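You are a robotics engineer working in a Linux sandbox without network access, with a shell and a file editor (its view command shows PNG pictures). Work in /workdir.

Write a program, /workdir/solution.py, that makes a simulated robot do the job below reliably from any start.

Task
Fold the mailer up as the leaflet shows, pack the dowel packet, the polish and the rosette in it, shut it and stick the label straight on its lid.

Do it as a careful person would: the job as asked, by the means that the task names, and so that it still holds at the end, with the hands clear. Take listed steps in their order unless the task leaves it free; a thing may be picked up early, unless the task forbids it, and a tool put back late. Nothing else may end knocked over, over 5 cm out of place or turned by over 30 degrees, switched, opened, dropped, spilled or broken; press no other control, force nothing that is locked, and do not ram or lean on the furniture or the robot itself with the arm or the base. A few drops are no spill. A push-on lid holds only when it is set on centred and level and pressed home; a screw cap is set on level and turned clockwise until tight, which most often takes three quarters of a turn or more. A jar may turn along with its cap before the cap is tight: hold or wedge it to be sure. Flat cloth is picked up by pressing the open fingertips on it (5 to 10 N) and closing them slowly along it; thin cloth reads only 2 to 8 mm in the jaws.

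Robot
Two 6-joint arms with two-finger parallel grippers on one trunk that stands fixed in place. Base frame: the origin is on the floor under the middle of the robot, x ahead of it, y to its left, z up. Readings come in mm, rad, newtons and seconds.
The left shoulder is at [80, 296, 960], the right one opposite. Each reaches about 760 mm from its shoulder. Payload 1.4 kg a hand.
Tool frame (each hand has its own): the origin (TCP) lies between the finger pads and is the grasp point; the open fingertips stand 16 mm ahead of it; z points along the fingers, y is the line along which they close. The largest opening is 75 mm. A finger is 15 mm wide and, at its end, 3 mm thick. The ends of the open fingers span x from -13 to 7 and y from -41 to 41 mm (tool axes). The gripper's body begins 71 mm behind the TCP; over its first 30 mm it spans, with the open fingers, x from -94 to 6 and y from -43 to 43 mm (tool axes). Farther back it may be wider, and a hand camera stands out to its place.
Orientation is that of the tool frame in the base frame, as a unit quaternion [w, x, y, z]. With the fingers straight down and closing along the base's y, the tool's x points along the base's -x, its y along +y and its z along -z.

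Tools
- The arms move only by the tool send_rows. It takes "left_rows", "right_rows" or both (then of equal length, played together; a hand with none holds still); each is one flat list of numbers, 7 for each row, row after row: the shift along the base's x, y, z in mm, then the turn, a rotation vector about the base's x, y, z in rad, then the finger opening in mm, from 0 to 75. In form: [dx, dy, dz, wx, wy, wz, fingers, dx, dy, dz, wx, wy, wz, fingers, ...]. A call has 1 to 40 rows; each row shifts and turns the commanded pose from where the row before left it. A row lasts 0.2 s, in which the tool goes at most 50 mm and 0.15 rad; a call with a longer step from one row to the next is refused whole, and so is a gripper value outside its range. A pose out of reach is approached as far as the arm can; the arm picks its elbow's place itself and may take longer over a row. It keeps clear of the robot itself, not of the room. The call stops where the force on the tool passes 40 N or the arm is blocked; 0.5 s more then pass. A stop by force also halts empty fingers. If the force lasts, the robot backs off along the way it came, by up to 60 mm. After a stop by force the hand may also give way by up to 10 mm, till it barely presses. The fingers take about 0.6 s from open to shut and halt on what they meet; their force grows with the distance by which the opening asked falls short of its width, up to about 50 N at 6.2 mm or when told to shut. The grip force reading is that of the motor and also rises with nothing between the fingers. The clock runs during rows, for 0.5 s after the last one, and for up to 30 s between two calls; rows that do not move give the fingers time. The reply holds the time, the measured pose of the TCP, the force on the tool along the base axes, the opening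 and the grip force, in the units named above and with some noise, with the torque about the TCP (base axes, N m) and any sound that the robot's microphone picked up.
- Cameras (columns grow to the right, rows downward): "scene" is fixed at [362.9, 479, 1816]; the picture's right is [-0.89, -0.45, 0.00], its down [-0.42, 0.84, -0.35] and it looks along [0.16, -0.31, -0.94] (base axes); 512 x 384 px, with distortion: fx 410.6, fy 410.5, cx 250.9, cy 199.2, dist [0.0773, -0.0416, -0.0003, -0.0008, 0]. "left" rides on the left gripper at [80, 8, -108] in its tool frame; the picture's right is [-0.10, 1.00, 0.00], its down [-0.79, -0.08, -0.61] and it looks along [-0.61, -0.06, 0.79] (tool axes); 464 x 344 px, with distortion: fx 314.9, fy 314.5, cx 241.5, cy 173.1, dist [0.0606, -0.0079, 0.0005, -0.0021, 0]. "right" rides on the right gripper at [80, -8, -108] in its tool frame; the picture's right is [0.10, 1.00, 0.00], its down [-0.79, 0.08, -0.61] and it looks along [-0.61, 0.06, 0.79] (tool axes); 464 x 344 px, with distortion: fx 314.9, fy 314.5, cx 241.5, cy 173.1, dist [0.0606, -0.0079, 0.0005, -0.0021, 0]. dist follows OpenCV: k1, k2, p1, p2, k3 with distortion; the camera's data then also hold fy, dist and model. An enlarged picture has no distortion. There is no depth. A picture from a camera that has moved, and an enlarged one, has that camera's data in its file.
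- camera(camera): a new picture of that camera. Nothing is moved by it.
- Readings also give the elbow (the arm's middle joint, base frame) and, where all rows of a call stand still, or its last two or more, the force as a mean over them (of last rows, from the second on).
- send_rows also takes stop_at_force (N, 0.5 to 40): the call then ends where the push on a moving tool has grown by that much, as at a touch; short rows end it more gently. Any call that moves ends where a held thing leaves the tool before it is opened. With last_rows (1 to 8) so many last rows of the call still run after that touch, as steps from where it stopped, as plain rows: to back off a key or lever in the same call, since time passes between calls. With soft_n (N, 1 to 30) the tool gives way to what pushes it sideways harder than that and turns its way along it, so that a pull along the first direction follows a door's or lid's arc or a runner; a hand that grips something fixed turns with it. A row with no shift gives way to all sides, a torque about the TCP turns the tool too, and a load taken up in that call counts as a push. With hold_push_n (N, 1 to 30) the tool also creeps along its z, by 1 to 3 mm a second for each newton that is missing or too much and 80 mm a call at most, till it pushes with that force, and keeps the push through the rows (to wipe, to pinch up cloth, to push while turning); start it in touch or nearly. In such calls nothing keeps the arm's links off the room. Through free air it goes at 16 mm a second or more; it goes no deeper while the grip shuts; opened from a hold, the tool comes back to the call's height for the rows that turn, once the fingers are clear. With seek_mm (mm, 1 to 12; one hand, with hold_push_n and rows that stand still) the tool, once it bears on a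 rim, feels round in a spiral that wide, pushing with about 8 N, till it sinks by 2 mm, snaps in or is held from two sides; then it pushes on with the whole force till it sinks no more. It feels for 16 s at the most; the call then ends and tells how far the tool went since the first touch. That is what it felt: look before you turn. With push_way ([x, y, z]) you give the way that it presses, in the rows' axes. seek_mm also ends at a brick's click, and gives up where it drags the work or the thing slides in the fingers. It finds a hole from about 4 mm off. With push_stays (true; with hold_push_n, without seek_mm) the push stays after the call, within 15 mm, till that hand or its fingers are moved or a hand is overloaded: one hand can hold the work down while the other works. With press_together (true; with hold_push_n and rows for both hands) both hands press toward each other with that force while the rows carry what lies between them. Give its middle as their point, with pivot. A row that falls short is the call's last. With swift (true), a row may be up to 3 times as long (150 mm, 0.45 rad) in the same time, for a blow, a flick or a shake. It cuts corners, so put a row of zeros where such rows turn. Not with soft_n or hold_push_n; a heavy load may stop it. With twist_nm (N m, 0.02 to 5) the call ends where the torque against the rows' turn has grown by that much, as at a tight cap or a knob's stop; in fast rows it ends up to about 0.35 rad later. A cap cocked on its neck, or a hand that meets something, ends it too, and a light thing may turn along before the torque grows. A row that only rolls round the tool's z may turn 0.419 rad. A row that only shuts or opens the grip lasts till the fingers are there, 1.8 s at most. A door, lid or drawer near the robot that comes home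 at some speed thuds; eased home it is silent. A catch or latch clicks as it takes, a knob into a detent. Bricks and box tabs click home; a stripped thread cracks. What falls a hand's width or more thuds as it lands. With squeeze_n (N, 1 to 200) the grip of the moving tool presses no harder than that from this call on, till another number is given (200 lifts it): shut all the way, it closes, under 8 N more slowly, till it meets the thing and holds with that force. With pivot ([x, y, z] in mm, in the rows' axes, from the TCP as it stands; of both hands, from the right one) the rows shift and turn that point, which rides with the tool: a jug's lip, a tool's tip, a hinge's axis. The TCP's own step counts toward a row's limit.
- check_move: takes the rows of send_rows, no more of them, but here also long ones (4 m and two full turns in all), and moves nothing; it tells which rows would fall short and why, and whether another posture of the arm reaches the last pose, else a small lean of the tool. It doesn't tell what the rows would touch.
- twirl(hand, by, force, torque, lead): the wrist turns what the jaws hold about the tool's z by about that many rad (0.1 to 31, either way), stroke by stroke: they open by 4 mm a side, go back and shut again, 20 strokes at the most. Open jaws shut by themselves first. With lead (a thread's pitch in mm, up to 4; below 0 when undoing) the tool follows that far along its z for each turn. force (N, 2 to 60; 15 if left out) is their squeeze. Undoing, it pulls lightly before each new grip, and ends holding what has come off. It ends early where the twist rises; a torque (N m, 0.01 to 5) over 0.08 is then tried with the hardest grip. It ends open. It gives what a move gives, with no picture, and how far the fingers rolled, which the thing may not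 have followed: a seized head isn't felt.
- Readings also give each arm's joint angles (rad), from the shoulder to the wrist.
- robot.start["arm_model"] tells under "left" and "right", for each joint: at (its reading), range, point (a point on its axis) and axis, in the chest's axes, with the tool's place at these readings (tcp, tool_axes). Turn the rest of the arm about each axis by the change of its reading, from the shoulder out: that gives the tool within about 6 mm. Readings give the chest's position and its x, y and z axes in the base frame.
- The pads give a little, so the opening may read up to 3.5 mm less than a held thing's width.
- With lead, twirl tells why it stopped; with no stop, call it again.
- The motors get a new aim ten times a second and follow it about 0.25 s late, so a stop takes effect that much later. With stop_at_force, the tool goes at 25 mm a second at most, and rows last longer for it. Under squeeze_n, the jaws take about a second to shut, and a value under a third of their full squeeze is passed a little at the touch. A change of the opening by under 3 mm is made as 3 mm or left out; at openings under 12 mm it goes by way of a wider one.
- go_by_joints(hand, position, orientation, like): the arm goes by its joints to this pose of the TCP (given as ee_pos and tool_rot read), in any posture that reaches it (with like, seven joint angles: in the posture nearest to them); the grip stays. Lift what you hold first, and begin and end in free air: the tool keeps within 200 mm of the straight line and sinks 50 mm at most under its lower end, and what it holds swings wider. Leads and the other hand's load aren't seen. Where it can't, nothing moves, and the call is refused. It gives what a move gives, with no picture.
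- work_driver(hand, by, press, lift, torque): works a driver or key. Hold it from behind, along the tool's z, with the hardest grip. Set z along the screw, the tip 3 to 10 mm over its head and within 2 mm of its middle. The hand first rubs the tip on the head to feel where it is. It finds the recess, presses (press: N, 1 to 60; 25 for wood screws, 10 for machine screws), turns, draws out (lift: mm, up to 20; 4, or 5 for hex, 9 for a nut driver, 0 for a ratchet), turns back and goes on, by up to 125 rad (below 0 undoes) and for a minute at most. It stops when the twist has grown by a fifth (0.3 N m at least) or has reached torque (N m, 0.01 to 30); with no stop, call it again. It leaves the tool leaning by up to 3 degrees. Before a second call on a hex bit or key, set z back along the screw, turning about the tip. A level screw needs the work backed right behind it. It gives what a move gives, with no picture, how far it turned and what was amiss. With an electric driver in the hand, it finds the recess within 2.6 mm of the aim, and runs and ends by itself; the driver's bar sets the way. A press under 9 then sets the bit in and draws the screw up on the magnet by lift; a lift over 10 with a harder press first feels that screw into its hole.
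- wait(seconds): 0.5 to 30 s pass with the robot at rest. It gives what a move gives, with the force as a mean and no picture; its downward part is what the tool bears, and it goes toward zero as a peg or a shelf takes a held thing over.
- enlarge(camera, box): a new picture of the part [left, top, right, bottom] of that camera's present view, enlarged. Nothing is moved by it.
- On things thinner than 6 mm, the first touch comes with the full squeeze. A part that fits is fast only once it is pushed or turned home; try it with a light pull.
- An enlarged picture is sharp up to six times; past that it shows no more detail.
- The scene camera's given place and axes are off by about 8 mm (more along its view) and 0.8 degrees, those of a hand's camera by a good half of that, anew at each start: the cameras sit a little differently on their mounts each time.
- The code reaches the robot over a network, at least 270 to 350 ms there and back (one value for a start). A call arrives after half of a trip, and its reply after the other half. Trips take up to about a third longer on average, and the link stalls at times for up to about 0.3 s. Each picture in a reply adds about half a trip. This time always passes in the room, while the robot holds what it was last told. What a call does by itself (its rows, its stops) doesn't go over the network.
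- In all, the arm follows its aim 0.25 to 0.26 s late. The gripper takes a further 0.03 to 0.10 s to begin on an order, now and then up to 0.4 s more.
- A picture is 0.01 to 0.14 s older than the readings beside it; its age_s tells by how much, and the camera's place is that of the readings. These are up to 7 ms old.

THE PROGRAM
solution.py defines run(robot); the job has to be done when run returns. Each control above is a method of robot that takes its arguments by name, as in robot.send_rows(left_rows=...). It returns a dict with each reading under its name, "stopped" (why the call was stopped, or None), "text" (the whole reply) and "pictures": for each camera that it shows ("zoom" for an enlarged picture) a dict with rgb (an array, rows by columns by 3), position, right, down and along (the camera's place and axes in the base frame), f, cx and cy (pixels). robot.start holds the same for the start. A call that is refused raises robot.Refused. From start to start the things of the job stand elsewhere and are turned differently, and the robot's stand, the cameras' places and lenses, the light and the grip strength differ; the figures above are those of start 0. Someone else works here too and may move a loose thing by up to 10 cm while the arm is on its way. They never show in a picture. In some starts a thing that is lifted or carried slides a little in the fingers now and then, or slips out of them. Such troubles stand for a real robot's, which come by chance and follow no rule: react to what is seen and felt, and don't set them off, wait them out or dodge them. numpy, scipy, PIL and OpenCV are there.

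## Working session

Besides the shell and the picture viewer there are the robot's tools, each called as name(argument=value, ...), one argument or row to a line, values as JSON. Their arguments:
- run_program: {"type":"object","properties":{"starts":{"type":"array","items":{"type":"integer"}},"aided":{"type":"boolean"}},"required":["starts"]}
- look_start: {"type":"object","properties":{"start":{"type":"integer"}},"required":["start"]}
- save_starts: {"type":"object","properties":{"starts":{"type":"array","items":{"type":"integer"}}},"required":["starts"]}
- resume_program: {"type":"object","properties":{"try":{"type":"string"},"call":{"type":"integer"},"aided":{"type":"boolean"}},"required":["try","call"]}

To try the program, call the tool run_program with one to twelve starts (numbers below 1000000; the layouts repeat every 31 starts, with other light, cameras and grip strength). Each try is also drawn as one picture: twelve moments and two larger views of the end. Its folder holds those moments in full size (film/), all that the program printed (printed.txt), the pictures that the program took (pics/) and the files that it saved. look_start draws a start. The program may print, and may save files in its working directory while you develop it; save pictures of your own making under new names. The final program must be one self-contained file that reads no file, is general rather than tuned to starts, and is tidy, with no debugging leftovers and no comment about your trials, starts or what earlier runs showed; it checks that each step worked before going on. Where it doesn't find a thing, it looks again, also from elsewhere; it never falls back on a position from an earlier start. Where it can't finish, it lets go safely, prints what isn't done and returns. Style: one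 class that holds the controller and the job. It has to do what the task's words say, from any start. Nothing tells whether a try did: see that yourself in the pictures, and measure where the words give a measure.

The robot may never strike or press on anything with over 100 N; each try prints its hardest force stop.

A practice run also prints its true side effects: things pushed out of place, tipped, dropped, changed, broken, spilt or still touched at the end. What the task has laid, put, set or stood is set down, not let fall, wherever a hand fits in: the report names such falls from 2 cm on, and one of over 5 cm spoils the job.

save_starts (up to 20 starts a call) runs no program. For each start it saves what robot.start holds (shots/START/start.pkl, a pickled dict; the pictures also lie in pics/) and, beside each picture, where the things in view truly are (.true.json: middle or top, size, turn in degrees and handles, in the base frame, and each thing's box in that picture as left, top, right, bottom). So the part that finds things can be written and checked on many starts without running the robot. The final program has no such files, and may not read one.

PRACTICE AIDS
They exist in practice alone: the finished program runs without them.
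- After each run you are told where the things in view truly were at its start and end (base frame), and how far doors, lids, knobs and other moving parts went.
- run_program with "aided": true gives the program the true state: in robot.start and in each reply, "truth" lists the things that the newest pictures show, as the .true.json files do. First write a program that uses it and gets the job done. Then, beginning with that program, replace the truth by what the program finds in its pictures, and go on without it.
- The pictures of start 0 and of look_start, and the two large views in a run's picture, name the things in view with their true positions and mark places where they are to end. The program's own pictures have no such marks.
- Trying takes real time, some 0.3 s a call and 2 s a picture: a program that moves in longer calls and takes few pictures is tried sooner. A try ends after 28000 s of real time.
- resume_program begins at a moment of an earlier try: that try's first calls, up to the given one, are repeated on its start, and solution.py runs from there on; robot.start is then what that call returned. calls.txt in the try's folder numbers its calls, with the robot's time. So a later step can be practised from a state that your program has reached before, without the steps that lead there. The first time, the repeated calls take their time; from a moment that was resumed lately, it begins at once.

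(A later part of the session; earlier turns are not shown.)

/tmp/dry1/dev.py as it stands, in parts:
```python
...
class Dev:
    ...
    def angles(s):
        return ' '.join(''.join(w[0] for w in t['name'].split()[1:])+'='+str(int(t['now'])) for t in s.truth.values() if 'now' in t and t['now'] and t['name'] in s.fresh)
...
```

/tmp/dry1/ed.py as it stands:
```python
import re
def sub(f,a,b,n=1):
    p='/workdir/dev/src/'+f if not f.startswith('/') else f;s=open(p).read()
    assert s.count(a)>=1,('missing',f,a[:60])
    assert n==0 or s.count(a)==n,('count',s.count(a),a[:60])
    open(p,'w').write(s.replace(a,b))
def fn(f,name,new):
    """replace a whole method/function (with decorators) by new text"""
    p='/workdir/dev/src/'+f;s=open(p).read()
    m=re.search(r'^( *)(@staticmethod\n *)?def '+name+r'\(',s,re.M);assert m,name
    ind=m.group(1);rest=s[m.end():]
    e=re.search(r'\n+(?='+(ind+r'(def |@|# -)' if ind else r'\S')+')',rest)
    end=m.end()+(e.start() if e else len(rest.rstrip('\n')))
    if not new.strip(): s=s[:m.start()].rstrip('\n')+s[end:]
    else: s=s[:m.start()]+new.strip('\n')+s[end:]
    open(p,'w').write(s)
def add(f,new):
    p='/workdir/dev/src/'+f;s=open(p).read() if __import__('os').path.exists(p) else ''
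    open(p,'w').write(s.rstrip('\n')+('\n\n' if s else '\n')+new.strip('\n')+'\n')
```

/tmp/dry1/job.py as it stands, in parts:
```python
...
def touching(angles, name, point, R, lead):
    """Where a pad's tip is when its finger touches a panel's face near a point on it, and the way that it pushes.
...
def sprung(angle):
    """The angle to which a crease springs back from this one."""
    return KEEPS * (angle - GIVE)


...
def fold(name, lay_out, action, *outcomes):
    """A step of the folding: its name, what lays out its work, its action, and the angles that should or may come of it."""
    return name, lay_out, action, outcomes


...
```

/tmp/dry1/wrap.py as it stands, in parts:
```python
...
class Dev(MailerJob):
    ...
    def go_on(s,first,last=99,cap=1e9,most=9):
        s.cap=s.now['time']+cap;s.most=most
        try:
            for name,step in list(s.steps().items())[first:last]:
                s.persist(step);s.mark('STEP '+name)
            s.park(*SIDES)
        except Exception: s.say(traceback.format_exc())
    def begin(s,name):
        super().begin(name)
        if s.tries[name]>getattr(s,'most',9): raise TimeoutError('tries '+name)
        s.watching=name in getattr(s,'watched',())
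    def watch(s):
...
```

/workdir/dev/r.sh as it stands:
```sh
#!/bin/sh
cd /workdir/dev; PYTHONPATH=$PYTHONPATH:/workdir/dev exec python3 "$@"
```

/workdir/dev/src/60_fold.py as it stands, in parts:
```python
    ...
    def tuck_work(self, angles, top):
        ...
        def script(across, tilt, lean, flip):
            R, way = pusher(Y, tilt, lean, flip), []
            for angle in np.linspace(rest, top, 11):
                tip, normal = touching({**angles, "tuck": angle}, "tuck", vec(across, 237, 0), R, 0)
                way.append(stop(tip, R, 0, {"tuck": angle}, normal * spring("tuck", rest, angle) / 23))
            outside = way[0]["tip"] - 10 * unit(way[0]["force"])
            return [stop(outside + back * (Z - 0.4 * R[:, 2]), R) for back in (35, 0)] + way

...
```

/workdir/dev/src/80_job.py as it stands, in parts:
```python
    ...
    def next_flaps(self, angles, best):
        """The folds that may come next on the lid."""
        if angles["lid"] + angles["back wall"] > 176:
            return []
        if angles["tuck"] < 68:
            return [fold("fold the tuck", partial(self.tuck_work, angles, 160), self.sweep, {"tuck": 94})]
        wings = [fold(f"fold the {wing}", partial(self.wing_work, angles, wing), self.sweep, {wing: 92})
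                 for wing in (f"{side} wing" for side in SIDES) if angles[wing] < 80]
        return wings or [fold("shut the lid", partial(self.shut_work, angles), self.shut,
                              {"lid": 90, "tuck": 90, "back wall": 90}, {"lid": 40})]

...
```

```bash
cd /workdir/dev; cat src/20_arm.py
```

```text
class MailerJob:
    """The controller of both arms, and the job."""

    def __init__(self, robot):
        self.robot = robot
        self.now = robot.start
        self.lens = robot.start["pictures"]
        self.rng = np.random.default_rng(0)
        self.chain, self.mount, self.fix, self.apex = {}, {}, {}, {}
        self.aim, self.command, self.friction, self.doubt, self.way, self.grip = {}, {}, {}, {}, {}, {}
        self.scene_fix, self.corrected = np.zeros(6), {hand: 0 * Z for hand in SIDES}
        self.sightings, self.away = [], list(SIDES)
        self.place, self.angles = None, dict.fromkeys(NAMES[1:], 0.0)
        self.best, self.tries, self.clicks = dict(self.angles), Counter(), 0
        self.edge, self.end, self.clutter, self.things = 0.0, -1000.0, np.zeros((0, 3)), {}
        self.label, self.feeder, self.packed, self.carried = None, np.zeros((0, 3)), {}, {}
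        self.map_room()
        for hand in SIDES:
            self.chain[hand] = self.read_chain(robot.start["arm_model"][hand])
            self.fix[hand] = np.zeros(len(ARM_ERRORS))
            self.chain[hand]["zero"] += self.chain[hand]["at"] - self.solve(hand, *self.true_pose(
                hand, self.chain[hand]["at"])[:2])[0]
            self.fix[hand] = ARM_USUAL.copy()
            self.aim[hand], self.command[hand] = self.joints(hand), self.joints(hand)
            self.friction[hand], self.doubt[hand], self.way[hand] = FRICTION.copy(), np.diag(DOUBT ** 2), np.zeros(6)
            self.grip[hand] = 75.0
            p, R = self.forward(hand, self.aim[hand])[:2]
            self.mount[hand] = R.T @ (self.lens[hand]["position"] - p), R.T @ camera_axes(self.lens[hand])

    # ---------------------------------------------------------------- kinematics

    def read_chain(self, model):
        lift = vec(*self.now["chest position"]).round(-1)
        axes, points = unit(np.array(model["axis"], float)[JOINTS]), np.array(model["point"])[JOINTS] + lift
        u, _, vt = np.linalg.svd(np.array(model["tool_axes"], float).T)
        tcp, wrist = np.array(model["tcp"]) + lift, points[4] + axes[4] * dot(points[5] - points[4], axes[4])
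        foot = vec(*points[0, :2], points[1, 2])
        return dict(at=np.array(model["at"])[JOINTS], range=np.array(model["range"])[JOINTS], point=points, axis=axes,
                    tcp=tcp, R=u @ vt, foot=foot, hand=(tcp - wrist) @ u @ vt + TIP, zero=np.zeros(6),
                    sign=np.where([1, 0, 0, 0, 1, 1], -np.sign(axes[0, 2]), 1),
                    bones=np.linalg.norm(np.diff([foot, *points[1:4], wrist], axis=0), axis=1))

    def forward(self, hand, q):
        """TCP pose by the motors' model, with the joints' points and axes."""
        c = self.chain[hand]
        R, t, points, axes = np.eye(3), np.zeros(3), [], []
        for point, axis, angle in zip(c["point"], c["axis"], q - c["at"]):
            points.append(R @ point + t)
            axes.append(R @ axis)
            R = R @ exp(axis * angle)
            t = points[-1] - R @ point
        return R @ c["tcp"] + t, R @ c["R"], np.array(points), np.array(axes)

    def true_pose(self, hand, q, fix=None):
        """Fingertip pose with the calibration applied, and its Jacobian."""
        fix = self.fix[hand] if fix is None else fix
        p, R, points, axes = self.forward(hand, q + fix[:6])
        sag = fix[18:21] * levers(p, R, points, axes) / 100
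        move = sag @ cross(axes[1:4], p - points[1:4]) + fix[21:25] @ unit(np.diff(points[:5], axis=0))
        tilt = exp(fix[9:12])
        R = tilt @ exp(sag @ axes[1:4]) @ R
        tip = tilt @ (p + move - MIDDLE) + MIDDLE + fix[6:9] + R @ TIP
        return tip, R, np.vstack([cross(axes, p + R @ TIP - points).T, axes.T])

    def solve(self, hand, tips, Rs):
        """Rough joint angles for many poses at once, and how far they keep from the joints' limits."""
        c, fix = self.chain[hand], self.fix[hand]
        tilt, (offset, upper, fore, knuckle) = exp(fix[9:12]), c["bones"] + fix[21:25]
        Rs = tilt.T @ Rs
        w = (tips - MIDDLE - fix[6:9]) @ tilt + MIDDLE - Rs @ c["hand"] - c["foot"]
        out = unit(w * [1, 1, 0])
        side, z = cross(Z, out), Rs[..., 2]
        pitch = np.arctan2(dot(z, out), z[..., 2]) % (2 * np.pi)
        r, h = dot(w, out) - offset - knuckle * np.sin(pitch), w[..., 2] - knuckle * np.cos(pitch)
        bend = np.arccos(np.clip((r * r + h * h - upper ** 2 - fore ** 2) / (2 * upper * fore), -1, 1))
        lean = np.arctan2(r, h) - np.arctan2(fore * np.sin(bend), upper + fore * np.cos(bend))
        q = np.stack([-np.arctan2(out[..., 1], out[..., 0]), lean, bend, pitch - lean - bend,
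                      np.arcsin(np.clip(dot(z, side), -1, 1)),
                      np.arctan2(-dot(Rs[..., 0], side), dot(Rs[..., 1], side))], -1)
        q = q * c["sign"] + c["zero"] - fix[:6]
        low, high = c["range"].T
        return q, np.minimum(np.minimum(q - low, high - q).min(-1), bend - 0.3)

    def balls(self, hand, q, opening):
        """Centres of the balls that cover an arm, for many joint angles at once."""
        c, fix = self.chain[hand], self.fix[hand]
        a = np.moveaxis((q + fix[:6] - c["zero"]) * c["sign"], -1, 0)[..., None]
        out = X * np.cos(a[0]) - Y * np.sin(a[0])
        side = cross(Z, out)
        bones = c["bones"] + fix[21:25]
        points = [c["foot"] + bones[0] * out]
        for length, pitch in zip(bones[1:], np.cumsum(a[1:4], 0)):
            along = out * np.sin(pitch) + Z * np.cos(pitch)
            points.append(points[-1] + length * along)
        z, y = along * np.cos(a[4]) + side * np.sin(a[4]), side * np.cos(a[4]) - along * np.sin(a[4])
        y = y * np.cos(a[5]) + cross(y, z) * np.sin(a[5])
        local = HAND[:, :3] + c["hand"] + np.multiply.outer(opening, HAND[:, 3])[..., None] * Y / 2
        links = [points[i] + u * (points[i + 1] - points[i]) + off * cross(along, side) for i, u, off, _ in ARM]
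        centres = np.concatenate([points[3][..., None, :] + local @ np.stack([cross(y, z), y, z], -2),
                                  np.stack(links, -2)], -2)
        return (centres - MIDDLE) @ exp(fix[9:12]).T + MIDDLE + fix[6:9]

    def inverse(self, hand, tip, R, q=None):
        """Joint angles for a true fingertip pose."""
        weight = vec(1, 1, 1, 120, 120, 120)
        low, high = self.chain[hand]["range"].T + [[0.03], [-0.03]]
        low[2] += 0.25
        q = np.clip(self.solve(hand, tip, R)[0] if q is None else q, low, high)
        for _ in range(30):
            p1, R1, J = self.true_pose(hand, q)
            e = np.r_[tip - p1, log(R @ R1.T)] * weight
            if np.linalg.norm(e) < 0.05:
                break
            J = J * weight[:, None]
            step = np.linalg.solve(J.T @ J + 10 * np.eye(6), J.T @ e)
            q = np.clip(q + step * min(1.0, 0.4 / np.abs(step).max()), low, high)
        if np.linalg.norm(e) > 5:
            raise Failure(f"the {hand} hand cannot reach {np.round(tip)}")
        return q

    def joints(self, hand):
        """The motors' angles, steadied with the reading of the TCP."""
        q = np.array(self.now[hand + "_joint angles"], float)[JOINTS]
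        p, _, points, axes = self.forward(hand, q)
        J = cross(axes, p - points).T
        return q + J.T @ np.linalg.solve(J @ J.T + 200 ** 2 * np.eye(3), self.now[hand + "_ee_pos"] - p)

    def links(self, hand):
        return self.joints(hand) - PLAY * self.way[hand]

    def pose(self, hand):
        return self.true_pose(hand, self.links(hand))[:2]

    def goal(self, hand):
        return self.true_pose(hand, self.aim[hand])[:2]

    def width(self, hand):
        return self.now[hand + "_gripper_width"]

    # ---------------------------------------------------------------- motion

    def call(self, name, **args):
        try:
            reply = getattr(self.robot, name)(**args)
        except self.robot.Refused as refusal:
            self.aim = {hand: self.links(hand) for hand in SIDES}
            raise Failure(f"the robot refused a call ({refusal})") from None
        if "left_ee_pos" in reply:
            self.now = reply
            self.clicks += "click" in reply["text"]
        return reply

    def play(self, hand, plan, **options):
        """Send a list of (commanded joint angles, opening); tells whether the hand got to its end."""
        for first in range(0, len(plan), 40):
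            commands, openings = zip((self.command[hand], None), *plan[first:first + 40])
            poses = [self.forward(hand, command)[:2] for command in commands]
            rows = [float(value) for (p0, R0), (p1, R1), opening in zip(poses, poses[1:], openings[1:])
                    for value in (*(p1 - p0), *log(R1 @ R0.T), opening)]
            reply = self.call("send_rows", **{hand + "_rows": rows}, **options)
            self.command[hand], self.grip[hand] = commands[-1], openings[-1]
            if reply["stopped"]:
                # A stop makes both arms slack, so one that was pressing has to press again.
                other = OTHER[hand]
                command, aim = self.command[other], self.aim[other]
                self.resync(hand)
                self.resync(other)
                if np.abs(command - aim).max() > 0.07:
                    self.aim[other] = aim
                    self.play(other, [(q, self.grip[other]) for q in np.linspace(self.command[other], command, 10)[1:]])
                return False
            if short := re.search(r"out of reach.*?row (\d+).*?short by ([\d.]+) mm", reply["text"]):
                row = int(short[1])
                share = min(float(short[2]) / (np.linalg.norm(poses[row][0] - poses[row - 1][0]) + 0.1), 1)
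                self.resync(hand)
                self.command[hand] = commands[row] + (commands[row - 1] - commands[row]) * share
                return False
        return True

    def resync(self, hand):
        self.command[hand], self.aim[hand] = self.joints(hand), self.links(hand)
        self.doubt[hand][:6, :6] += np.diag((4 * DOUBT[:6]) ** 2)

    def burden(self, hand, q):
        """How the joints' friction scales with the weight that they bear in a posture."""
        return np.r_[1, (0.05, 0.6, 0.85) + np.abs(levers(*self.forward(hand, q))) / (400, 700, 330), 1, 1]

    def track(self, hand, path):
        """Commands that take the joints along (angles, opening, force), ahead of their friction, and ease out."""
        plan, last, at = [], self.command[hand], self.links(hand)
        lead = np.clip((last - at) / (self.friction[hand] * self.burden(hand, at) + PLAY), -1, 1)
        for q, grip, force in path:
            friction, moves = self.friction[hand] * self.burden(hand, q), np.abs(q - at) > DEADBAND
            self.way[hand] = np.where(moves, np.sign(q - at), self.way[hand])
            lead, at = np.where(moves, self.way[hand], lead), np.where(moves, q, at)
            steps = [at + lead * (friction + PLAY)]
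            if force is not None:
                give = self.true_pose(hand, q)[2][:3].T @ force / STIFFNESS
                ahead = np.where(np.abs(q - self.aim[hand]) > 4e-4, lead, np.tanh(give / 0.005))
                steps = [q + give + ahead * (friction + PLAY)]
            if not plan and np.abs(steps[0] - q + self.aim[hand] - last).max() > 0.01:
                steps.insert(0, steps[0] - q + self.aim[hand])
            for step in steps:
                (p0, R0), (p1, R1) = self.forward(hand, last)[:2], self.forward(hand, step)[:2]
                n = int(max(np.linalg.norm(p1 - p0) / 46, np.linalg.norm(log(R1 @ R0.T)) / 0.135)) + 1
                plan += [(last + (step - last) * (i + 1) / n, grip) for i in range(n)]
                last = step
            self.aim[hand] = q
        before = plan[-2][0] if len(plan) > 1 else self.command[hand]
        return plan[:-1] + [(before + share * (last - before), plan[-1][1]) for share in (0.55, 0.85, 1, 1)]

    def learn_friction(self, hand, before, most=np.inf):
        """After a move through free air, the joints' lags show their friction and where the command truly stands.

        If the hand ends more than so many mm off its goal, it is the command that is in doubt."""
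        if np.linalg.norm(self.pose(hand)[0] - self.goal(hand)[0]) > most:
            self.doubt[hand][:6, :6] += np.diag((10 * DOUBT[:6]) ** 2)
        q, way = self.joints(hand), self.way[hand]
        burden, inverse = way * self.burden(hand, q), np.linalg.inv(self.true_pose(hand, q)[2])
        surplus = self.command[hand] - q - burden * self.friction[hand]
        k = (np.abs(q - before) > 0.002) | (way * surplus > 0)
        H, P = np.c_[inverse, np.diag(burden)][k], self.doubt[hand] + np.diag(DRIFT ** 2)
        noise = inverse[k] * (DOUBT[:6] / 3) ** 2 @ inverse[k].T + 0.0025 ** 2 * np.eye(k.sum())
        gain = P @ H.T @ np.linalg.inv(H @ P @ H.T + noise)
        change = gain @ surplus[k]
        self.command[hand], self.doubt[hand] = self.command[hand] - inverse @ change[:6], P - gain @ H @ P
        self.friction[hand] = np.clip(self.friction[hand] + change[6:], 0.4 * FRICTION, 2 * FRICTION)

    def trace(self, hand, stops, step):
        """Joint path along straight lines through stops of (tip, axes, opening, force); None keeps a value."""
        q, grip, path = self.aim[hand], self.grip[hand], []
        p0, R0 = self.goal(hand)
        for stop in stops:
            p1, R1, opening, force = (*stop, None, None, None)[:4]
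            p1, R1 = p0 if p1 is None else p1, R0 if R1 is None else R1
            start, grip = grip, grip if opening is None else float(opening)
            spin = log(R1 @ R0.T)
            n = int(max(np.linalg.norm(p1 - p0) / step, np.linalg.norm(spin) / min(0.12, step / 100),
                        abs(grip - start) / (2 * step))) + 1
            for u in (np.arange(n) + 1) / n:
                q = self.inverse(hand, p0 + (p1 - p0) * u, exp(spin * u) @ R0, q)
                path.append((q, start + (grip - start) * u, force))
            p0, R0 = p1, R1
        return path

    def move(self, hand, *stops, step=15.0, exact=None, rest=0, **options):
        """Go through some stops; tells whether nothing stopped the hand."""
        before, error, plan = self.joints(hand), self.error(hand), self.track(hand, self.trace(hand, stops, step))
        free = self.play(hand, plan + plan[-1:] * (1 if exact else rest), **options)
        return free and (not exact or self.error(hand) < error + 11 and self.settle(hand, before, exact))

    def error(self, hand):
        (p, R), (goal, axes) = self.pose(hand), self.goal(hand)
        return np.linalg.norm(np.r_[p - goal, 50 * log(R @ axes.T)])

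    def settle(self, hand, before, exact):
        """Correct a move till the tips are within so many mm of their goal; if they are held up, take that back."""
        friction, doubt, shift = self.friction[hand], self.doubt[hand].copy(), 0
        for again in (True, True, True, False):
            command = self.command[hand]
            self.learn_friction(hand, before)
            before, shift = self.joints(hand), shift + command - self.command[hand]
            if self.error(hand) < (exact if again else exact + 3):
                return True
            if not again:
                self.friction[hand], self.doubt[hand], self.command[hand] = friction, doubt, self.command[hand] + shift
            if not self.play(hand, self.track(hand, [(self.aim[hand], self.grip[hand], None)])):
                break
        self.note("NOT SETTLED", hand, self.error(hand))
        return False

    def map_room(self, without=None):
        """Work out how far each place over the table is from all that stands on it, but for the mailer."""
        groups = [thing["points"] for name, thing in self.things.items() if name != without]
        index = np.round((np.concatenate([self.clutter, self.feeder, *groups]) - GRID[0, 0]) / (2 * CELL)).astype(int)
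        free = np.ones((*GRID[::2, ::2].shape[:2], 64), bool)
        free[tuple(index[((index >= 0) & (index < free.shape)).all(1)].T)] = free[-1, -1, -1] = False
        self.room = 2 * CELL * distance_transform_edt(free).astype(np.float32) - 2

    def clearance(self, points):
        """How far points are from the robot's stand and from the things on the table."""
        x, y, z = np.moveaxis(points, -1, 0)
        plate = np.hypot(np.maximum(x - 182, 0), np.maximum(z - 865, 0))
        feet = np.hypot(np.maximum(np.hypot(x - 60, np.abs(y) - 300) - 76, 0), np.maximum(z - 985, 0))
        index = np.moveaxis(points - GRID[0, 0], -1, 0) / (2 * CELL)
        return np.min([plate, feet, map_coordinates(self.room, index, order=1, mode="nearest")], 0)

    def gaps(self, balls, card=None, place=None, other=None, touch=0.0):
        """Each ball's distance from the table, the card, the robot's body, the other things and the other arm."""
        gap = np.hypot(np.maximum(balls[..., 2] - TABLE, 0), np.maximum(self.edge - balls[..., 0], 0))
        if card is not None:
            M, origin = box_frame(place)
            gap = np.minimum(gap, card.query((balls - origin) @ M, distance_upper_bound=100)[0] - CARD / 2)
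        gap += touch
        gap[..., :UPPER_ARM] = np.minimum(gap[..., :UPPER_ARM], self.clearance(balls[..., :UPPER_ARM, :]))
        if other is not None:
            gap = np.minimum(gap, (cdist(balls.reshape(-1, 3), other) - RADII).min(1).reshape(gap.shape))
        return gap - RADII

    def surroundings(self, hand):
        other = self.balls(OTHER[hand], self.links(OTHER[hand]), self.width(OTHER[hand]))
        card = None if self.place is None else cKDTree(card_points(self.angles))
        return card, self.place, other

    def free_route(self, hand, goal, opening, load, wanted):
        """Postures that lead to a goal round whatever is in the way: two trees grow toward each other."""
        start, around = self.aim[hand], self.surroundings(hand)
        low, high = self.chain[hand]["range"].T + [[0.1], [-0.1]]
        low[2] += 0.45

        def spare(q):
            return self.gaps(self.balls(hand, q, opening), *around) - load * (np.arange(len(RADII)) < 2)

        def advance(a, b):
            q = line(a, b, 0.035)
            needs = [np.minimum(gap + 40 * np.abs(q - end).max(1)[:, None], margin) for end, gap in ends]
            blocked = (spare(q) < np.minimum(*needs)).any(1)
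            return np.r_[[a], q][blocked.argmax() * 3 // 4] if blocked.any() else b

        def backed(q, scatter):
            _, R, J = self.true_pose(hand, q)
            shift = self.rng.random(2) @ [Z, -R[:, 2]] + self.rng.normal(0, 0.25, 3)
            return q + scatter * np.clip(np.linalg.solve(J, np.r_[70 * shift, self.rng.normal(0, 0.06, 3)]), -0.6, 0.6)

        ends, trees = [(end, spare(end) - 1.5) for end in (start, goal)], ([[start]], [[goal]])
        for i in range(900):
            margin = np.interp(i, (100, 500), (wanted, 11))
            if i % 4 < 2:
                tree = trees[1 - i % 2]
                target = backed(tree[self.rng.integers(len(tree))][-1], min(i, 1))
            else:
                target = start + (goal - start) * self.rng.random() + self.rng.normal((0, -0.4, 0, 0.25, 0, 0), 0.3)
            target, halves = np.clip(target, low, high), []
            for tree in trees[::1 if i % 2 else -1]:
                route = min(tree, key=lambda route: np.abs(route[-1] - target).sum())
                halves.append(route + [advance(route[-1], target)])
                target = halves[-1][-1]
                if np.abs(target - route[-1]).max() > 0.02:
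                    tree.append(halves[-1])
            if np.array_equal(halves[0][-1], halves[1][-1]):
                route, short = (halves[0] + halves[1][-2::-1])[::1 if i % 2 else -1], [start]
                while len(route) > 1:
                    skip = next((n for n in range(len(route) - 1, 1, -1) if advance(route[0], route[n]) is route[n]), 1)
                    route = route[skip:]
                    short.append(route[0])
                return short
        raise Failure(f"the {hand} arm finds no free way")

    def travel(self, hand, goal, opening=None, load=0.0):
        """Go by the joints through free air; a load reaches that far round the fingertips."""
        opening = self.grip[hand] if opening is None else opening
        for margin in (25, 45, 60):
            route = self.free_route(hand, goal, opening, load, margin)
            self.away = [other for other in self.away if other != hand] + [hand]
            path = [(q, opening, None) for a, b in zip(route, route[1:]) for q in line(a, b, 0.075)]
            plan, before = self.track(hand, path), self.joints(hand)
            empty = self.width(hand) < self.grip[hand] + 3
            if self.play(hand, plan + plan[-1:], **dict(squeeze_n=200) if empty else {}):
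                return self.learn_friction(hand, before, 25)
        raise Failure(f"the {hand} arm met something on its way")

    def go(self, hand, tip, R, opening=None, load=0.0):
        self.travel(hand, self.inverse(hand, tip, R), opening, load)

    def park(self, *hands):
        """Take these hands aside, the one that moved last first."""
        for hand in [hand for hand in self.away[::-1] if hand in hands]:
            out = vec(0.45, -0.9 * SIDES[hand], 0)
            self.go(hand, self.chain[hand]["foot"] + 270 * out, turn(Z, heading(out)) @ DOWN)
            self.away.remove(hand)
            self.fix[hand][6:9] -= self.corrected[hand]
            self.corrected[hand] = 0 * Z
```

```bash
cd /workdir/dev; cat /workdir/solution.py; f=$(ls -d /workdir/runs/080*); awk -F'[][]' '$2>=939 && $2<=976' $f/log.txt | cut -c1-230 | sed 's/rbe=[0-9]* //; s/lbe=[0-9]* //; s/rfe=[0-9]* //; s/lfe=[0-9]* //; s/fw=89 //; s/r[wi][tw]=[0-9]* //g; s/l[wi][tw]=[0-9]* //g' | head -50; cat /tmp/w2.py; cat src/45_inspect.py
```

```text
import sys; sys.path.insert(0,'/workdir/dev')
from wrap import *
def run(robot):
    b=Dev(robot,('079',939));b.tries.clear();b.now=robot.start
    b.watched=('shut the lid','fold the right wing','fold the left wing')
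    b.go_on(5,cap=1200,most=2)
[939] fold fold the tuck 9.0
[939] plan right (3.0, 0, 35, 30, -1) 9.0 [-66.0, 44.1, 94.1] [0.7, 0.1, -0.7] [0.0, -1.0, -0.2] 26.0 0.0
[941] refine left [-1.5, 0.3, -2.8] 97.7 171
[943] hold l tipM [-66.3, 43.8, 93.4] err [-0.3, -0.3, -0.7] rerr 0.6 F [-1.7, -0.1, 2.3] g 2.2
[946] refine right [0.4, 0.3, 0.9] 52.7 67
[952] [16] plan [ 0.  -4.5 -2.3] extra [0. 0. 0.] lag -0.7/4.3 held [ 0.5 -6.4 -1.1] r tipM [-2.9, 20.5, 180.3] err [-3.1, -5.0, -5.4] rerr 1.7 F [-2.4, 5.3, 2.5] g 0.0
[953] [32] plan [ 0.  -3.6 -3.4] extra [ 0.  -0.3  0.4] lag -3.7/4.9 held [ 0.4 -7.3 -1.6] r tipM [-2.7, 5.7, 173.0] err [-2.8, -1.6, -5.0] rerr 1.1 F [-2.1, 4.7, 2.6] g 0.0
[954] [48] plan [ 0.  -2.6 -4.3] extra [ 0.  -0.4  0.9] lag 3.2/5.3 held [ 0.1 -7.4 -1.8] r tipM [-2.7, 4.3, 171.7] err [-2.9, 5.0, 0.6] rerr 0.7 F [-3.4, 5.2, 2.9] g 0.0
[955] [48] plan [ 0.  -2.6 -4.3] extra [ 0.  -0.6  0.5] lag 0.5/4.3 held [ 0.2 -7.6 -1.8] r tipM [-2.9, 2.8, 169.4] err [-3.0, 3.7, -1.7] rerr 0.6 F [-0.5, 4.0, 4.9] g 0.0
[956] [64] plan [ 0.  -1.3 -4.9] extra [ 0.  -0.7  0.3] lag 9.1/11.1 held [ 0.  -7.4 -1.9] r tipM [-2.5, 2.8, 170.3] err [-2.5, 8.4, 7.2] rerr 2.1 F [-1.7, 4.7, 4.2] g 0.0
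[957] [64] plan [ 0.  -1.3 -4.9] extra [ 0.  -1.  -0.8] lag 7.7/9.6 held [ 0.  -7.3 -2.1] r tipM [-3.0, 1.9, 169.0] err [-3.1, 7.5, 5.9] rerr 2.1 F [0.6, 3.7, 7.5] g 0.0
[958] [64] plan [ 0.  -1.3 -4.9] extra [ 0.  -1.3 -1.7] lag 5.2/7.2 held [ 0.  -7.3 -2.1] r tipM [-2.6, 0.6, 166.7] err [-2.6, 6.2, 3.8] rerr 1.7 F [-0.1, 4.0, 6.7] g 0.0
[959] [64] plan [ 0.  -1.3 -4.9] extra [ 0.  -1.4 -2.3] lag 3.4/5.1 held [ 0.  -7.3 -2.1] r tipM [-2.5, -1.0, 165.3] err [-2.5, 4.6, 2.4] rerr 1.4 F [-0.4, 3.5, 7.8] g 0.0
[960] [80] plan [ 0.   0.1 -5. ] extra [ 0.  -0.7 -3. ] lag 0.2/3.4 held [-0.  -7.1 -1.9] r tipM [-2.3, -4.3, 154.7] err [-2.3, 3.4, 0.4] rerr 0.9 F [-1.8, 3.0, 7.1] g 0.0
[961] [96] plan [ 0.   1.5 -4.8] extra [ 0.   0.1 -3.1] lag -2.6/8.6 held [ 0.1 -6.2 -2.2] r tipM [0.6, 1.7, 144.8] err [0.6, 9.1, -0.4] rerr 1.3 F [-1.1, 0.6, 8.2] g 0.0
[962] [112] plan [ 0.   2.8 -4.2] extra [ 0.   0.8 -2.7] lag -0.3/9.2 held [ 0.5 -4.9 -2.2] r tipM [1.1, 5.1, 140.6] err [0.9, 8.9, 4.7] rerr 2.3 F [1.4, -0.3, 8.8] g 0.0
[963] [128] plan [ 0.   3.8 -3.3] extra [ 0.   1.5 -2.3] lag 1.3/10.8 held [ 1.6  3.4 -1.3] r tipM [2.4, 16.4, 138.0] err [1.8, 14.1, 9.8] rerr 3.2 F [0.4, -2.9, 6.5] g 0.0
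[964] [144] plan [ 0.   4.6 -2.1] extra [ 0.   2.2 -1.9] lag -6.9/6.9 held [ 1.7  9.1 -0.6] r tipM [5.2, 29.5, 121.3] err [3.6, 12.0, -1.7] rerr 2.2 F [0.5, -3.4, 2.2] g 0.0
[965] [160] plan [ 0.   5.  -0.8] extra [ 0.   1.8 -1.1] lag -9.3/9.6 held [1.7 9.7 0.2] r tipM [6.6, 41.8, 120.9] err [5.0, 10.1, 1.3] rerr 2.0 F [0.9, -4.5, 1.0] g 0.0
[966] peek bw=90 low=89 lw=0 l=11 t=168 | in ([408.0, 97.0, 744.0], -100.0)
[971] MARK done t 2815.7
[973] match 1 78.0 239.4 ['tuck']
[975] match 2 64.3 47.4 []
[975] seen [396.7, 96.4, -102.4] fw=90 bw=90 l=14 t=90 low=89 row=89 | true row=89 rbe=89 bw=90 l=11 t=90 (([400.0, 98.0, 743.0], -102.0), ([396.0, 99.0,
[975] MARK fold the tuck t 2830.6
[975] fold fold the left wing 12.8
[975] plan left (1.0, 40, (15, 35), 45) 12.8 [89.7, 0.0, 42.0] [0.0, 0.4, -0.9] [1.0, 0.0, 0.0] 26.0 0.0
from dry import *
b=Dry(loadstate('076',927),quiet=False)
print({k:round(v) for k,v in b.angles.items()},b.place)
whole(b,5)

    # ---------------------------------------------------------------- inspecting the folds

    def likeness(self, pics, fit):
        """How well a fit explains the pictures' edges and their card-coloured parts."""
        total, frames = (fit["hit"] - 0.5).sum(), panel_frames(fit["angles"])
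        for pic, (eye, R) in zip(pics, fit["cameras"]):
            if "card" not in pic:
                uv = np.argwhere(pic["hidden"][::7, ::7] == 0)[:, ::-1] * 7.0
                _, red, yellow = self.tints(pic)
                card = np.clip(np.minimum(red / 0.08, yellow / 0.12), 0, 1)
                pic["card"] = rays(uv, pic) @ pic["R"], sample(card, uv) - 0.5
            total += 0.6 * pic["card"][1][cast(eye, pic["card"][0] @ R.T, frames)[0] >= 0].sum()
        return total

    def match(self, pics, starts, names):
        """The fit that explains the pictures best; where a panel fits badly, its crease is tried at other angles."""
        def attempt(start, reaches, shift):
            angles, caught = dict(start["angles"]), []
            for side in SIDES:
                angles.update(side_wall(side, angles[f"{side} outer wall"], bend_of(angles, side)))
                if locked(angles, side):
                    angles.update(side_wall(side, 89, 178), **dict.fromkeys(row_and_ears(side), 89))
                    caught += [*row_and_ears(side), f"{side} inner wall"]
            if len(caught) == 8:
                angles.update({"front wall": 89.5, "back wall": 89.5})
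                caught += ["front wall", "back wall"]
            hinges = {name: 5 if name in names else 2.5 for name in creases if name not in caught and (
                name in names or max(abs(angles[n]) for n in (name, name.replace("inner wall", "wall top"))) > 3)}
            fit = self.fit_edges(pics, reaches, shift, hinges, {**start, "angles": angles})
            return {**fit, "score": self.likeness(pics, fit)}

        creases = [name for name in NAMES[1:] if not name.endswith("top")]
        best = max((attempt(start, (16, 10, 6, 3, 2), (6, 2)) for start in starts), key=lambda fit: fit["score"])
        for name in creases * 2:
            own, carried = best["hit"][best["panel"] == NAMES.index(name)], best["hit"][RIDES[name][best["panel"]]]
            if all(hits.sum() >= 0.6 * len(hits) - 1 for hits in (own, carried)) and (len(own) > 5 or name not in names):
                continue
            lever = ((RIM[RIDES[name][OWNER]] - PANELS[name]["hinge"]) @ PANELS[name]["out"]).max()
            angles = np.arange(-12 * name.endswith("ear"), 116, np.clip(1100 / lever, 7, 16))
            if name.endswith("inner wall"):
                angles = np.arange(0, 181, 15) - best["angles"][name.replace("inner wall", "wall top")]
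            fits = [attempt({**best, "angles": {**best["angles"], name: a}}, (9, 3), (1, 0.3)) for a in angles]
            fit = attempt(max(fits, key=lambda fit: fit["score"]), (9, 5, 3, 2), (3, 1))
            if fit["score"] > best["score"] + 3:
                best = fit
        return attempt(best, (3, 2), (3, 1))

    def viewpoints(self, names):
        """Hands and postures from which these flaps show their angles well, the best first."""
        M, origin = box_frame(self.place)
        frames, groups = panel_frames(self.angles), {True: [], False: []}
        for name, (R, t) in frames.items():
            rim = PANELS[name]["rim"][::3] @ R.T + t
            groups[bool(set(PANELS[name]["chain"]) & set(names))].append(np.c_[rim, np.tile(R[:, 2], (len(rim), 1))])
        anchor = np.concatenate(groups[False])
        flaps, found = np.concatenate(groups[True] or [anchor]), []
        liking = (0, 1, 1, 0.3) if names else (0, 0.5, 0.9, 1)
        for hand in sorted(SIDES.keys() - self.carried):
            q, eyes, Rs = self.views(hand, origin + M @ flaps[:, :3].mean(0), 40, (250, 430), 2000)
            eyes, Rs = (eyes - origin) @ M, M.T @ Rs
            sights = flaps[:, :3] - eyes[:, None]
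            facing = np.abs(dot(unit(sights), flaps[:, 3:]))
            worth = self.in_view(hand, flaps[:, :3], eyes, Rs) * np.interp(facing, (0.2, 0.4, 0.75, 1), liking)
            worth *= np.interp(np.linalg.norm(sights, axis=-1), (250, 500), (1, 0.4))
            worth *= (0.3 + np.minimum(self.in_view(hand, anchor[:, :3], eyes, Rs).mean(1), 0.7))[:, None]
            for i in np.argsort(-worth.mean(1))[:25]:
                clear = cast(eyes[i], sights[i], frames)[1] > 0.96
                found.append(((worth[i] * clear).mean() - 0.03 * np.abs(q[i] - self.aim[hand]).max(), hand, q[i]))
        return [view[1:] for view in sorted(found, key=lambda view: -view[0])]

    def inspect(self, *outcomes):
        """Find the mailer's place and folds, from above and if need be with a hand's camera; outcomes are guesses."""
        names, tried = list({name for outcome in outcomes for name in outcome if not name.endswith("top")}), []
        starts = [dict(place=self.place, angles={**self.angles, **outcome}) for outcome in (*outcomes, {})]
        self.park(*SIDES)
        pics = [self.zoom(box_frame(self.place)[1] + 30 * Z, 560)]
        fit = max((self.fit_edges(pics, (16, 10, 6, 3, 2), (8, 3), start=start) for start in starts),
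                  key=lambda fit: fit["hit"].sum())
        if fit["hit"].mean() < 0.4:
            found = self.find_blank(self.zoom(box_frame(self.place)[1], 900), np.arange(-48, 49, 4) + self.place[2])
            if found is not None:
                starts += [{**start, "place": found} for start in starts]
                pics = [self.zoom(box_frame(found)[1] + 30 * Z, 560)]
        while True:
            fit = self.match(pics, starts, names)
            doubtful = [name for name in names if fit["spread"].get(name, 0) > 2 + 3 * ("inner" in name)
                        or (fit["angles"][name] < 25 and "inner" not in name or name == "tuck") and not tried
                        or fit["hit"][RIDES[name][fit["panel"]]].sum() < 0.5 * RIDES[name][fit["panel"]].sum()]
            self.note("match", len(pics), fit["hit"].mean() * 100, fit["score"], doubtful)
            if fit["hit"].mean() > 0.5:
                self.place, self.angles = fit["place"], fit["angles"]
                if not doubtful or len(tried) == 2:
                    return
            if len(tried) == 4 or not self.look_over(doubtful, tried):
                if fit["hit"].mean() > 0.5:
                    return
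                raise Failure("the mailer cannot be made out")
            pics.append(self.look(tried[-1][0]))
            starts = [fit] + [{**start, "place": self.place} for start in starts[:len(outcomes) + 1]]

    def look_over(self, names, tried):
        """Take a hand's camera to a view of these flaps that is not among those tried."""
        for hand, q in self.viewpoints(names):
            if not any(hand == other and np.abs(q - done).max() < 0.4 for other, done in tried):
                try:
                    self.park(OTHER[hand])
                    self.travel(hand, q, 75)
                except Failure:
                    continue
                tried.append((hand, q))
                return True
        return False

    def check_unmoved(self):
        """Fail if the scene camera shows the mailer elsewhere than it is thought to be."""
        fit = self.fit_edges([self.zoom(box_frame(self.place)[1] + 30 * Z, 560)], (9, 6, 3, 2), (4, 1.5))
        self.note("unmoved?", fit["hit"].sum(), len(fit["hit"]), fit["place"] - self.place)
        if len(fit["hit"]) > 30 and (fit["hit"].mean() < 0.35 or np.linalg.norm((fit["place"] - self.place) * [1, 1, 2]) > 8):
            raise Failure("the mailer has been moved")

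    def refine(self, hand):
        """Till a hand is parked, correct its calibration by how its own camera sees the mailer."""
        pic = self.look(hand)
        fit = self.fit_edges([pic], (14, 9, 6, 4, 3, 2))
        (eye, R), (M, origin), tip = fit["cameras"][0], box_frame(self.place), self.pose(hand)[0]
        error = origin + M @ (eye + R @ ((tip - pic["at"]) @ pic["R"])) - tip
        self.note("refine", hand, error @ M, fit["hit"].sum(), len(fit["hit"]))
        if fit["hit"].sum() < max(20, 0.4 * len(fit["hit"])) or np.linalg.norm(error) > 9:
            return self.check_unmoved()
        self.fix[hand][6:9] += error
        self.corrected[hand] += error
```

```bash
cd /workdir/dev; cat > /tmp/e.py <<'E'
from ed import *
sub('src/80_job.py','''        if angles["tuck"] < 68:
            return [fold("fold the tuck", partial(self.tuck_work, angles, 160), self.sweep, {"tuck": 94})]''','''        if angles["tuck"] < 48:
            top = 110 + 8 * self.tries["fold the tuck"]
            return [fold("fold the tuck", partial(self.tuck_work, angles, top), self.sweep, {"tuck": sprung(top)})]''')
sub('src/60_fold.py','for angle in np.linspace(rest, top, 11):\n                tip, normal = touching({**angles, "tuck"','for angle in np.linspace(rest, top, 9):\n                tip, normal = touching({**angles, "tuck"')
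sub('wrap.py',"        super().begin(name)\n","        super().begin(name)\n        if name in getattr(s,'stop_before',()): raise TimeoutError('stop before '+name)\n")
E
./r.sh /tmp/e.py; sh build.sh; timeout 500 ./r.sh /tmp/w2.py 2>&1 | tail -20 | cut -c1-200
cat > /workdir/solution.py <<'E'
import sys; sys.path.insert(0,'/workdir/dev')
from wrap import *
def run(robot):
    b=Dev(robot,('079',939));b.tries.clear();b.now=robot.start
    b.watched=('fold the tuck',);b.stop_before=('shut the lid',)
    b.go_on(5,cap=900,most=3)
E
```

```text
{'front wall': 88, 'back wall': 90, 'lid': 11, 'tuck': 0, 'left front ear': 89, 'right front ear': 89, 'left back ear': 89, 'right back ear': 89, 'left wing': 0, 'right wing': 0, 'left outer wall': 89
    fold fold the tuck None
    best 281.8 4 40
    target [392.2, 73.6, -102.6] ('left', 5, array([ 392.18058754,   73.62948016, -102.63597663]))
 @1[392, 74, -103]    fold fold the tuck 11.5
    plan right (1.5, 0, 35, 15, -1) 11.5 [-66.0, 44.0, 94.1] [0.8, 0.1, -0.6] [0.0, -1.0, -0.2] 26.0 0.0
  ftt:r 12    fold fold the left wing 13.2
    plan left (0.5, 40, (10, 10), 0) 13.2 [89.7, -6.0, 42.0] [0.0, 0.4, -0.9] [1.0, 0.0, 0.0] 26.0 0.0
  ftlw:l 13    fold fold the right wing 10.7
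    plan right (1.6, 31, (15, 35), 90) 10.7 [-89.7, -24.0, 42.0] [0.0, 0.7, -0.7] [-1.0, 0.0, 0.0] 26.0 0.0
  ftrw:r 11    fold shut the lid 9.0
    plan left (6.0, (0, 25), -20, -1) 9.0
  stl:l 9 <stm>    label right (0.0, 1, [52, 0, -1]) 15.0 (array([ 582.80603027, -161.95866394,  815.        ]), np.float64(-150.14734077453613)) {'name': 'label', 'centre': [587.0, -159.0, 815.0], 's
    near (array([ 582.80603027, -161.95866394,  815.        ]), np.float64(-150.14734077453613))
 <ttl> <liotl>    plan left (0.0, 1, 0, -1) 15.0
  :l 15 <pio>  | 414s cpu 16Traceback (most recent call last):
  File "/tmp/e.py", line 2, in <module>
    sub('src/80_job.py','''        if angles["tuck"] < 68:
    ~~~^^^^^^^^^^^^^^^^^^^^^^^^^^^^^^^^^^^^^^^^^^^^^^^^^^^
                return [fold("fold the tuck", partial(self.tuck_work, angles, 160), self.sweep, {"tuck": 94})]''','''        if angles["tuck"] < 48:
                ^^^^^^^^^^^^^^^^^^^^^^^^^^^^^^^^^^^^^^^^^^^^^^^^^^^^^^^^^^^^^^^^^^^^^^^^^^^^^^^^^^^^^^^^^^^^^^^^^^^^^^^^^^^^^^^^^^^^^^^^^^^^^^^^^^^^
                top = 110 + 8 * self.tries["fold the tuck"]
                ^^^^^^^^^^^^^^^^^^^^^^^^^^^^^^^^^^^^^^^^^^^
                return [fold("fold the tuck", partial(self.tuck_work, angles, top), self.sweep, {"tuck": sprung(top)})]''')
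                ^^^^^^^^^^^^^^^^^^^^^^^^^^^^^^^^^^^^^^^^^^^^^^^^^^^^^^^^^^^^^^^^^^^^^^^^^^^^^^^^^^^^^^^^^^^^^^^^^^^^^^^^^^^
  File "/tmp/ed.py", line 3, in sub
    p='/workdir/dev/src/'+f if not f.startswith('/') else f;s=open(p).read()
                                                              ~~~~^^^
FileNotFoundError: [Errno 2] No such file or directory: '/workdir/dev/src/src/80_job.py'
```

```bash
cd /workdir/dev; cat /tmp/ed.py; sed -i "s#'src/#'#g; s#sub('wrap.py'#sub('/workdir/dev/wrap.py'#" /tmp/e.py; ./r.sh /tmp/e.py; sh build.sh; timeout 500 ./r.sh /tmp/w2.py 2>&1 | tail -20 | cut -c1-200
```

```text
import re
def sub(f,a,b,n=1):
    p='/workdir/dev/src/'+f if not f.startswith('/') else f;s=open(p).read()
    assert s.count(a)>=1,('missing',f,a[:60])
    assert n==0 or s.count(a)==n,('count',s.count(a),a[:60])
    open(p,'w').write(s.replace(a,b))
def fn(f,name,new):
    """replace a whole method/function (with decorators) by new text"""
    p='/workdir/dev/src/'+f;s=open(p).read()
    m=re.search(r'^( *)(@staticmethod\n *)?def '+name+r'\(',s,re.M);assert m,name
    ind=m.group(1);rest=s[m.end():]
    e=re.search(r'\n+(?='+(ind+r'(def |@|# -)' if ind else r'\S')+')',rest)
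    end=m.end()+(e.start() if e else len(rest.rstrip('\n')))
    if not new.strip(): s=s[:m.start()].rstrip('\n')+s[end:]
    else: s=s[:m.start()]+new.strip('\n')+s[end:]
    open(p,'w').write(s)
def add(f,new):
    p='/workdir/dev/src/'+f;s=open(p).read() if __import__('os').path.exists(p) else ''
    open(p,'w').write(s.rstrip('\n')+('\n\n' if s else '\n')+new.strip('\n')+'\n')
    fold fold the tuck 14.0
    plan left (0.0, 0, 35, 0, -1) 14.0 [66.0, 40.1, 113.7] [-0.9, 0.1, -0.4] [0.0, -1.0, -0.2] 26.0 0.0
  ftt:l 14    fold fold the left wing 4.2
    plan left (1.6666666666666665, 50, (25, 25), 0) 4.2 [89.7, -12.0, 42.0] [0.0, 0.8, -0.6] [-1.0, 0.0, 0.0] 26.0 0.0
  ftlw:l 4    fold fold the right wing 11.2
    plan right (1.0, 40, (15, 35), 270) 11.2 [-89.7, -12.0, 42.0] [0.0, 0.8, -0.6] [-1.0, 0.0, 0.0] 26.0 0.0
  ftrw:r 11    fold shut the lid None
 FAIL the mailer offers no hold by which to slide it Traceback (most recent call last):
  File "/workdir/dev/dry.py", line 48, in whole
    more=step()
  File "/workdir/dev/job.py", line 2359, in fold_once
    self.relocate(self.outlook(next_folds))
    ~~~~~~~~~~~~~^^^^^^^^^^^^^^^^^^^^^^^^^^
  File "/workdir/dev/job.py", line 2316, in relocate
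    places, costs, first_leg = self.routes()
                               ~~~~~~~~~~~^^
  File "/workdir/dev/job.py", line 1519, in routes
    raise Failure("the mailer offers no hold by which to slide it")
job.Failure: the mailer offers no hold by which to slide it
  | 206s cpu 4
```

resume_program(
  try="079_start20",
  call=939,
  aided=true,
)

```text
start 20: the program ran to its end; ended at 2981 s after 101 calls; force stops 0; side effects: none; picture: runs/081_start20/film.png
truly, at the start (base frame, mm): mailer middle [453.0, 93.0, 741.0], turned -108.0 degrees; dowel packet middle [427.0, -198.0, 750.0], turned 113.0 degrees; mailer inside top [456.0, 92.0, 743.0], turned -108.0 degrees; polish middle [323.0, -365.0, 749.0], turned -75.0 degrees; rosette middle [418.0, -281.0, 749.0], turned 3.0 degrees; label middle [587.0, -159.0, 815.0], turned -59.0 degrees; mailer right front ear middle [346.0, 10.0, 741.0], turned to -0.0 degrees (shut 90.0, open 0.0); mailer front wall middle [378.0, 117.0, 741.0], turned to 0.0 degrees (shut 90.0, open 0.0); mailer right outer wall middle [416.0, -21.0, 741.0], turned to -0.0 degrees (shut 90.0, open 0.0); mailer right wall top middle [407.0, -49.0, 741.0], turned to -0.0 degrees (shut 90.0, open 0.0); mailer right inner wall middle [398.0, -77.0, 741.0], turned to 0.0 degrees (shut 90.0, open 0.0); mailer left front ear middle [413.0, 224.0, 741.0], turned to -0.0 degrees (shut 90.0, open 0.0); mailer right back ear middle [492.0, -37.0, 741.0], turned to 0.0 degrees (shut 90.0, open 0.0); mailer back wall middle [527.0, 70.0, 741.0], turned to -0.0 degrees (shut 90.0, open 0.0); mailer left outer wall middle [489.0, 208.0, 741.0], turned to -0.0 degrees (shut 90.0, open 0.0); label feeder middle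 [624.0, -137.0, 777.0], turned -59.0 degrees
truly, at the end (base frame, mm): mailer middle [406.0, 99.0, 741.0], turned -95.0 degrees; dowel packet middle [427.0, -198.0, 750.0], turned 113.0 degrees; mailer inside top [410.0, 99.0, 743.0], turned -95.0 degrees; polish middle [323.0, -365.0, 749.0], turned -75.0 degrees; rosette middle [418.0, -281.0, 749.0], turned 3.0 degrees; label middle [587.0, -159.0, 815.0], turned -59.0 degrees; hinge packet middle [455.0, 485.0, 749.0], turned -98.0 degrees; glide packet middle [500.0, 390.0, 750.0], turned -86.0 degrees
truly, parts that move: mailer right front ear turns from 90 (shut) to 0 (open) degrees: -0 at the start, -0 to -0 on the way, -0 at the end; mailer front wall turns from 90 (shut) to 0 (open) degrees: 0 at the start, 0 to 89.5 on the way, 89.5 at the end; mailer right outer wall turns from 90 (shut) to 0 (open) degrees: -0 at the start, -0 to 89.5 on the way, 89.5 at the end; mailer right wall top turns from 90 (shut) to 0 (open) degrees: -0 at the start, -0 to 83.4 on the way, 83.4 at the end; mailer right inner wall turns from 90 (shut) to 0 (open) degrees: 0 at the start, 0 to 98.7 on the way, 95.7 at the end; mailer left front ear turns from 90 (shut) to 0 (open) degrees: -0 at the start, -0 to 89.4 on the way, 89.4 at the end; mailer right back ear turns from 90 (shut) to 0 (open) degrees: 0 at the start, 0 to 0 on the way, 0 at the end; mailer back wall turns from 90 (shut) to 0 (open) degrees: -0 at the start, -0 to 90.2 on the way, 90.2 at the end
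```

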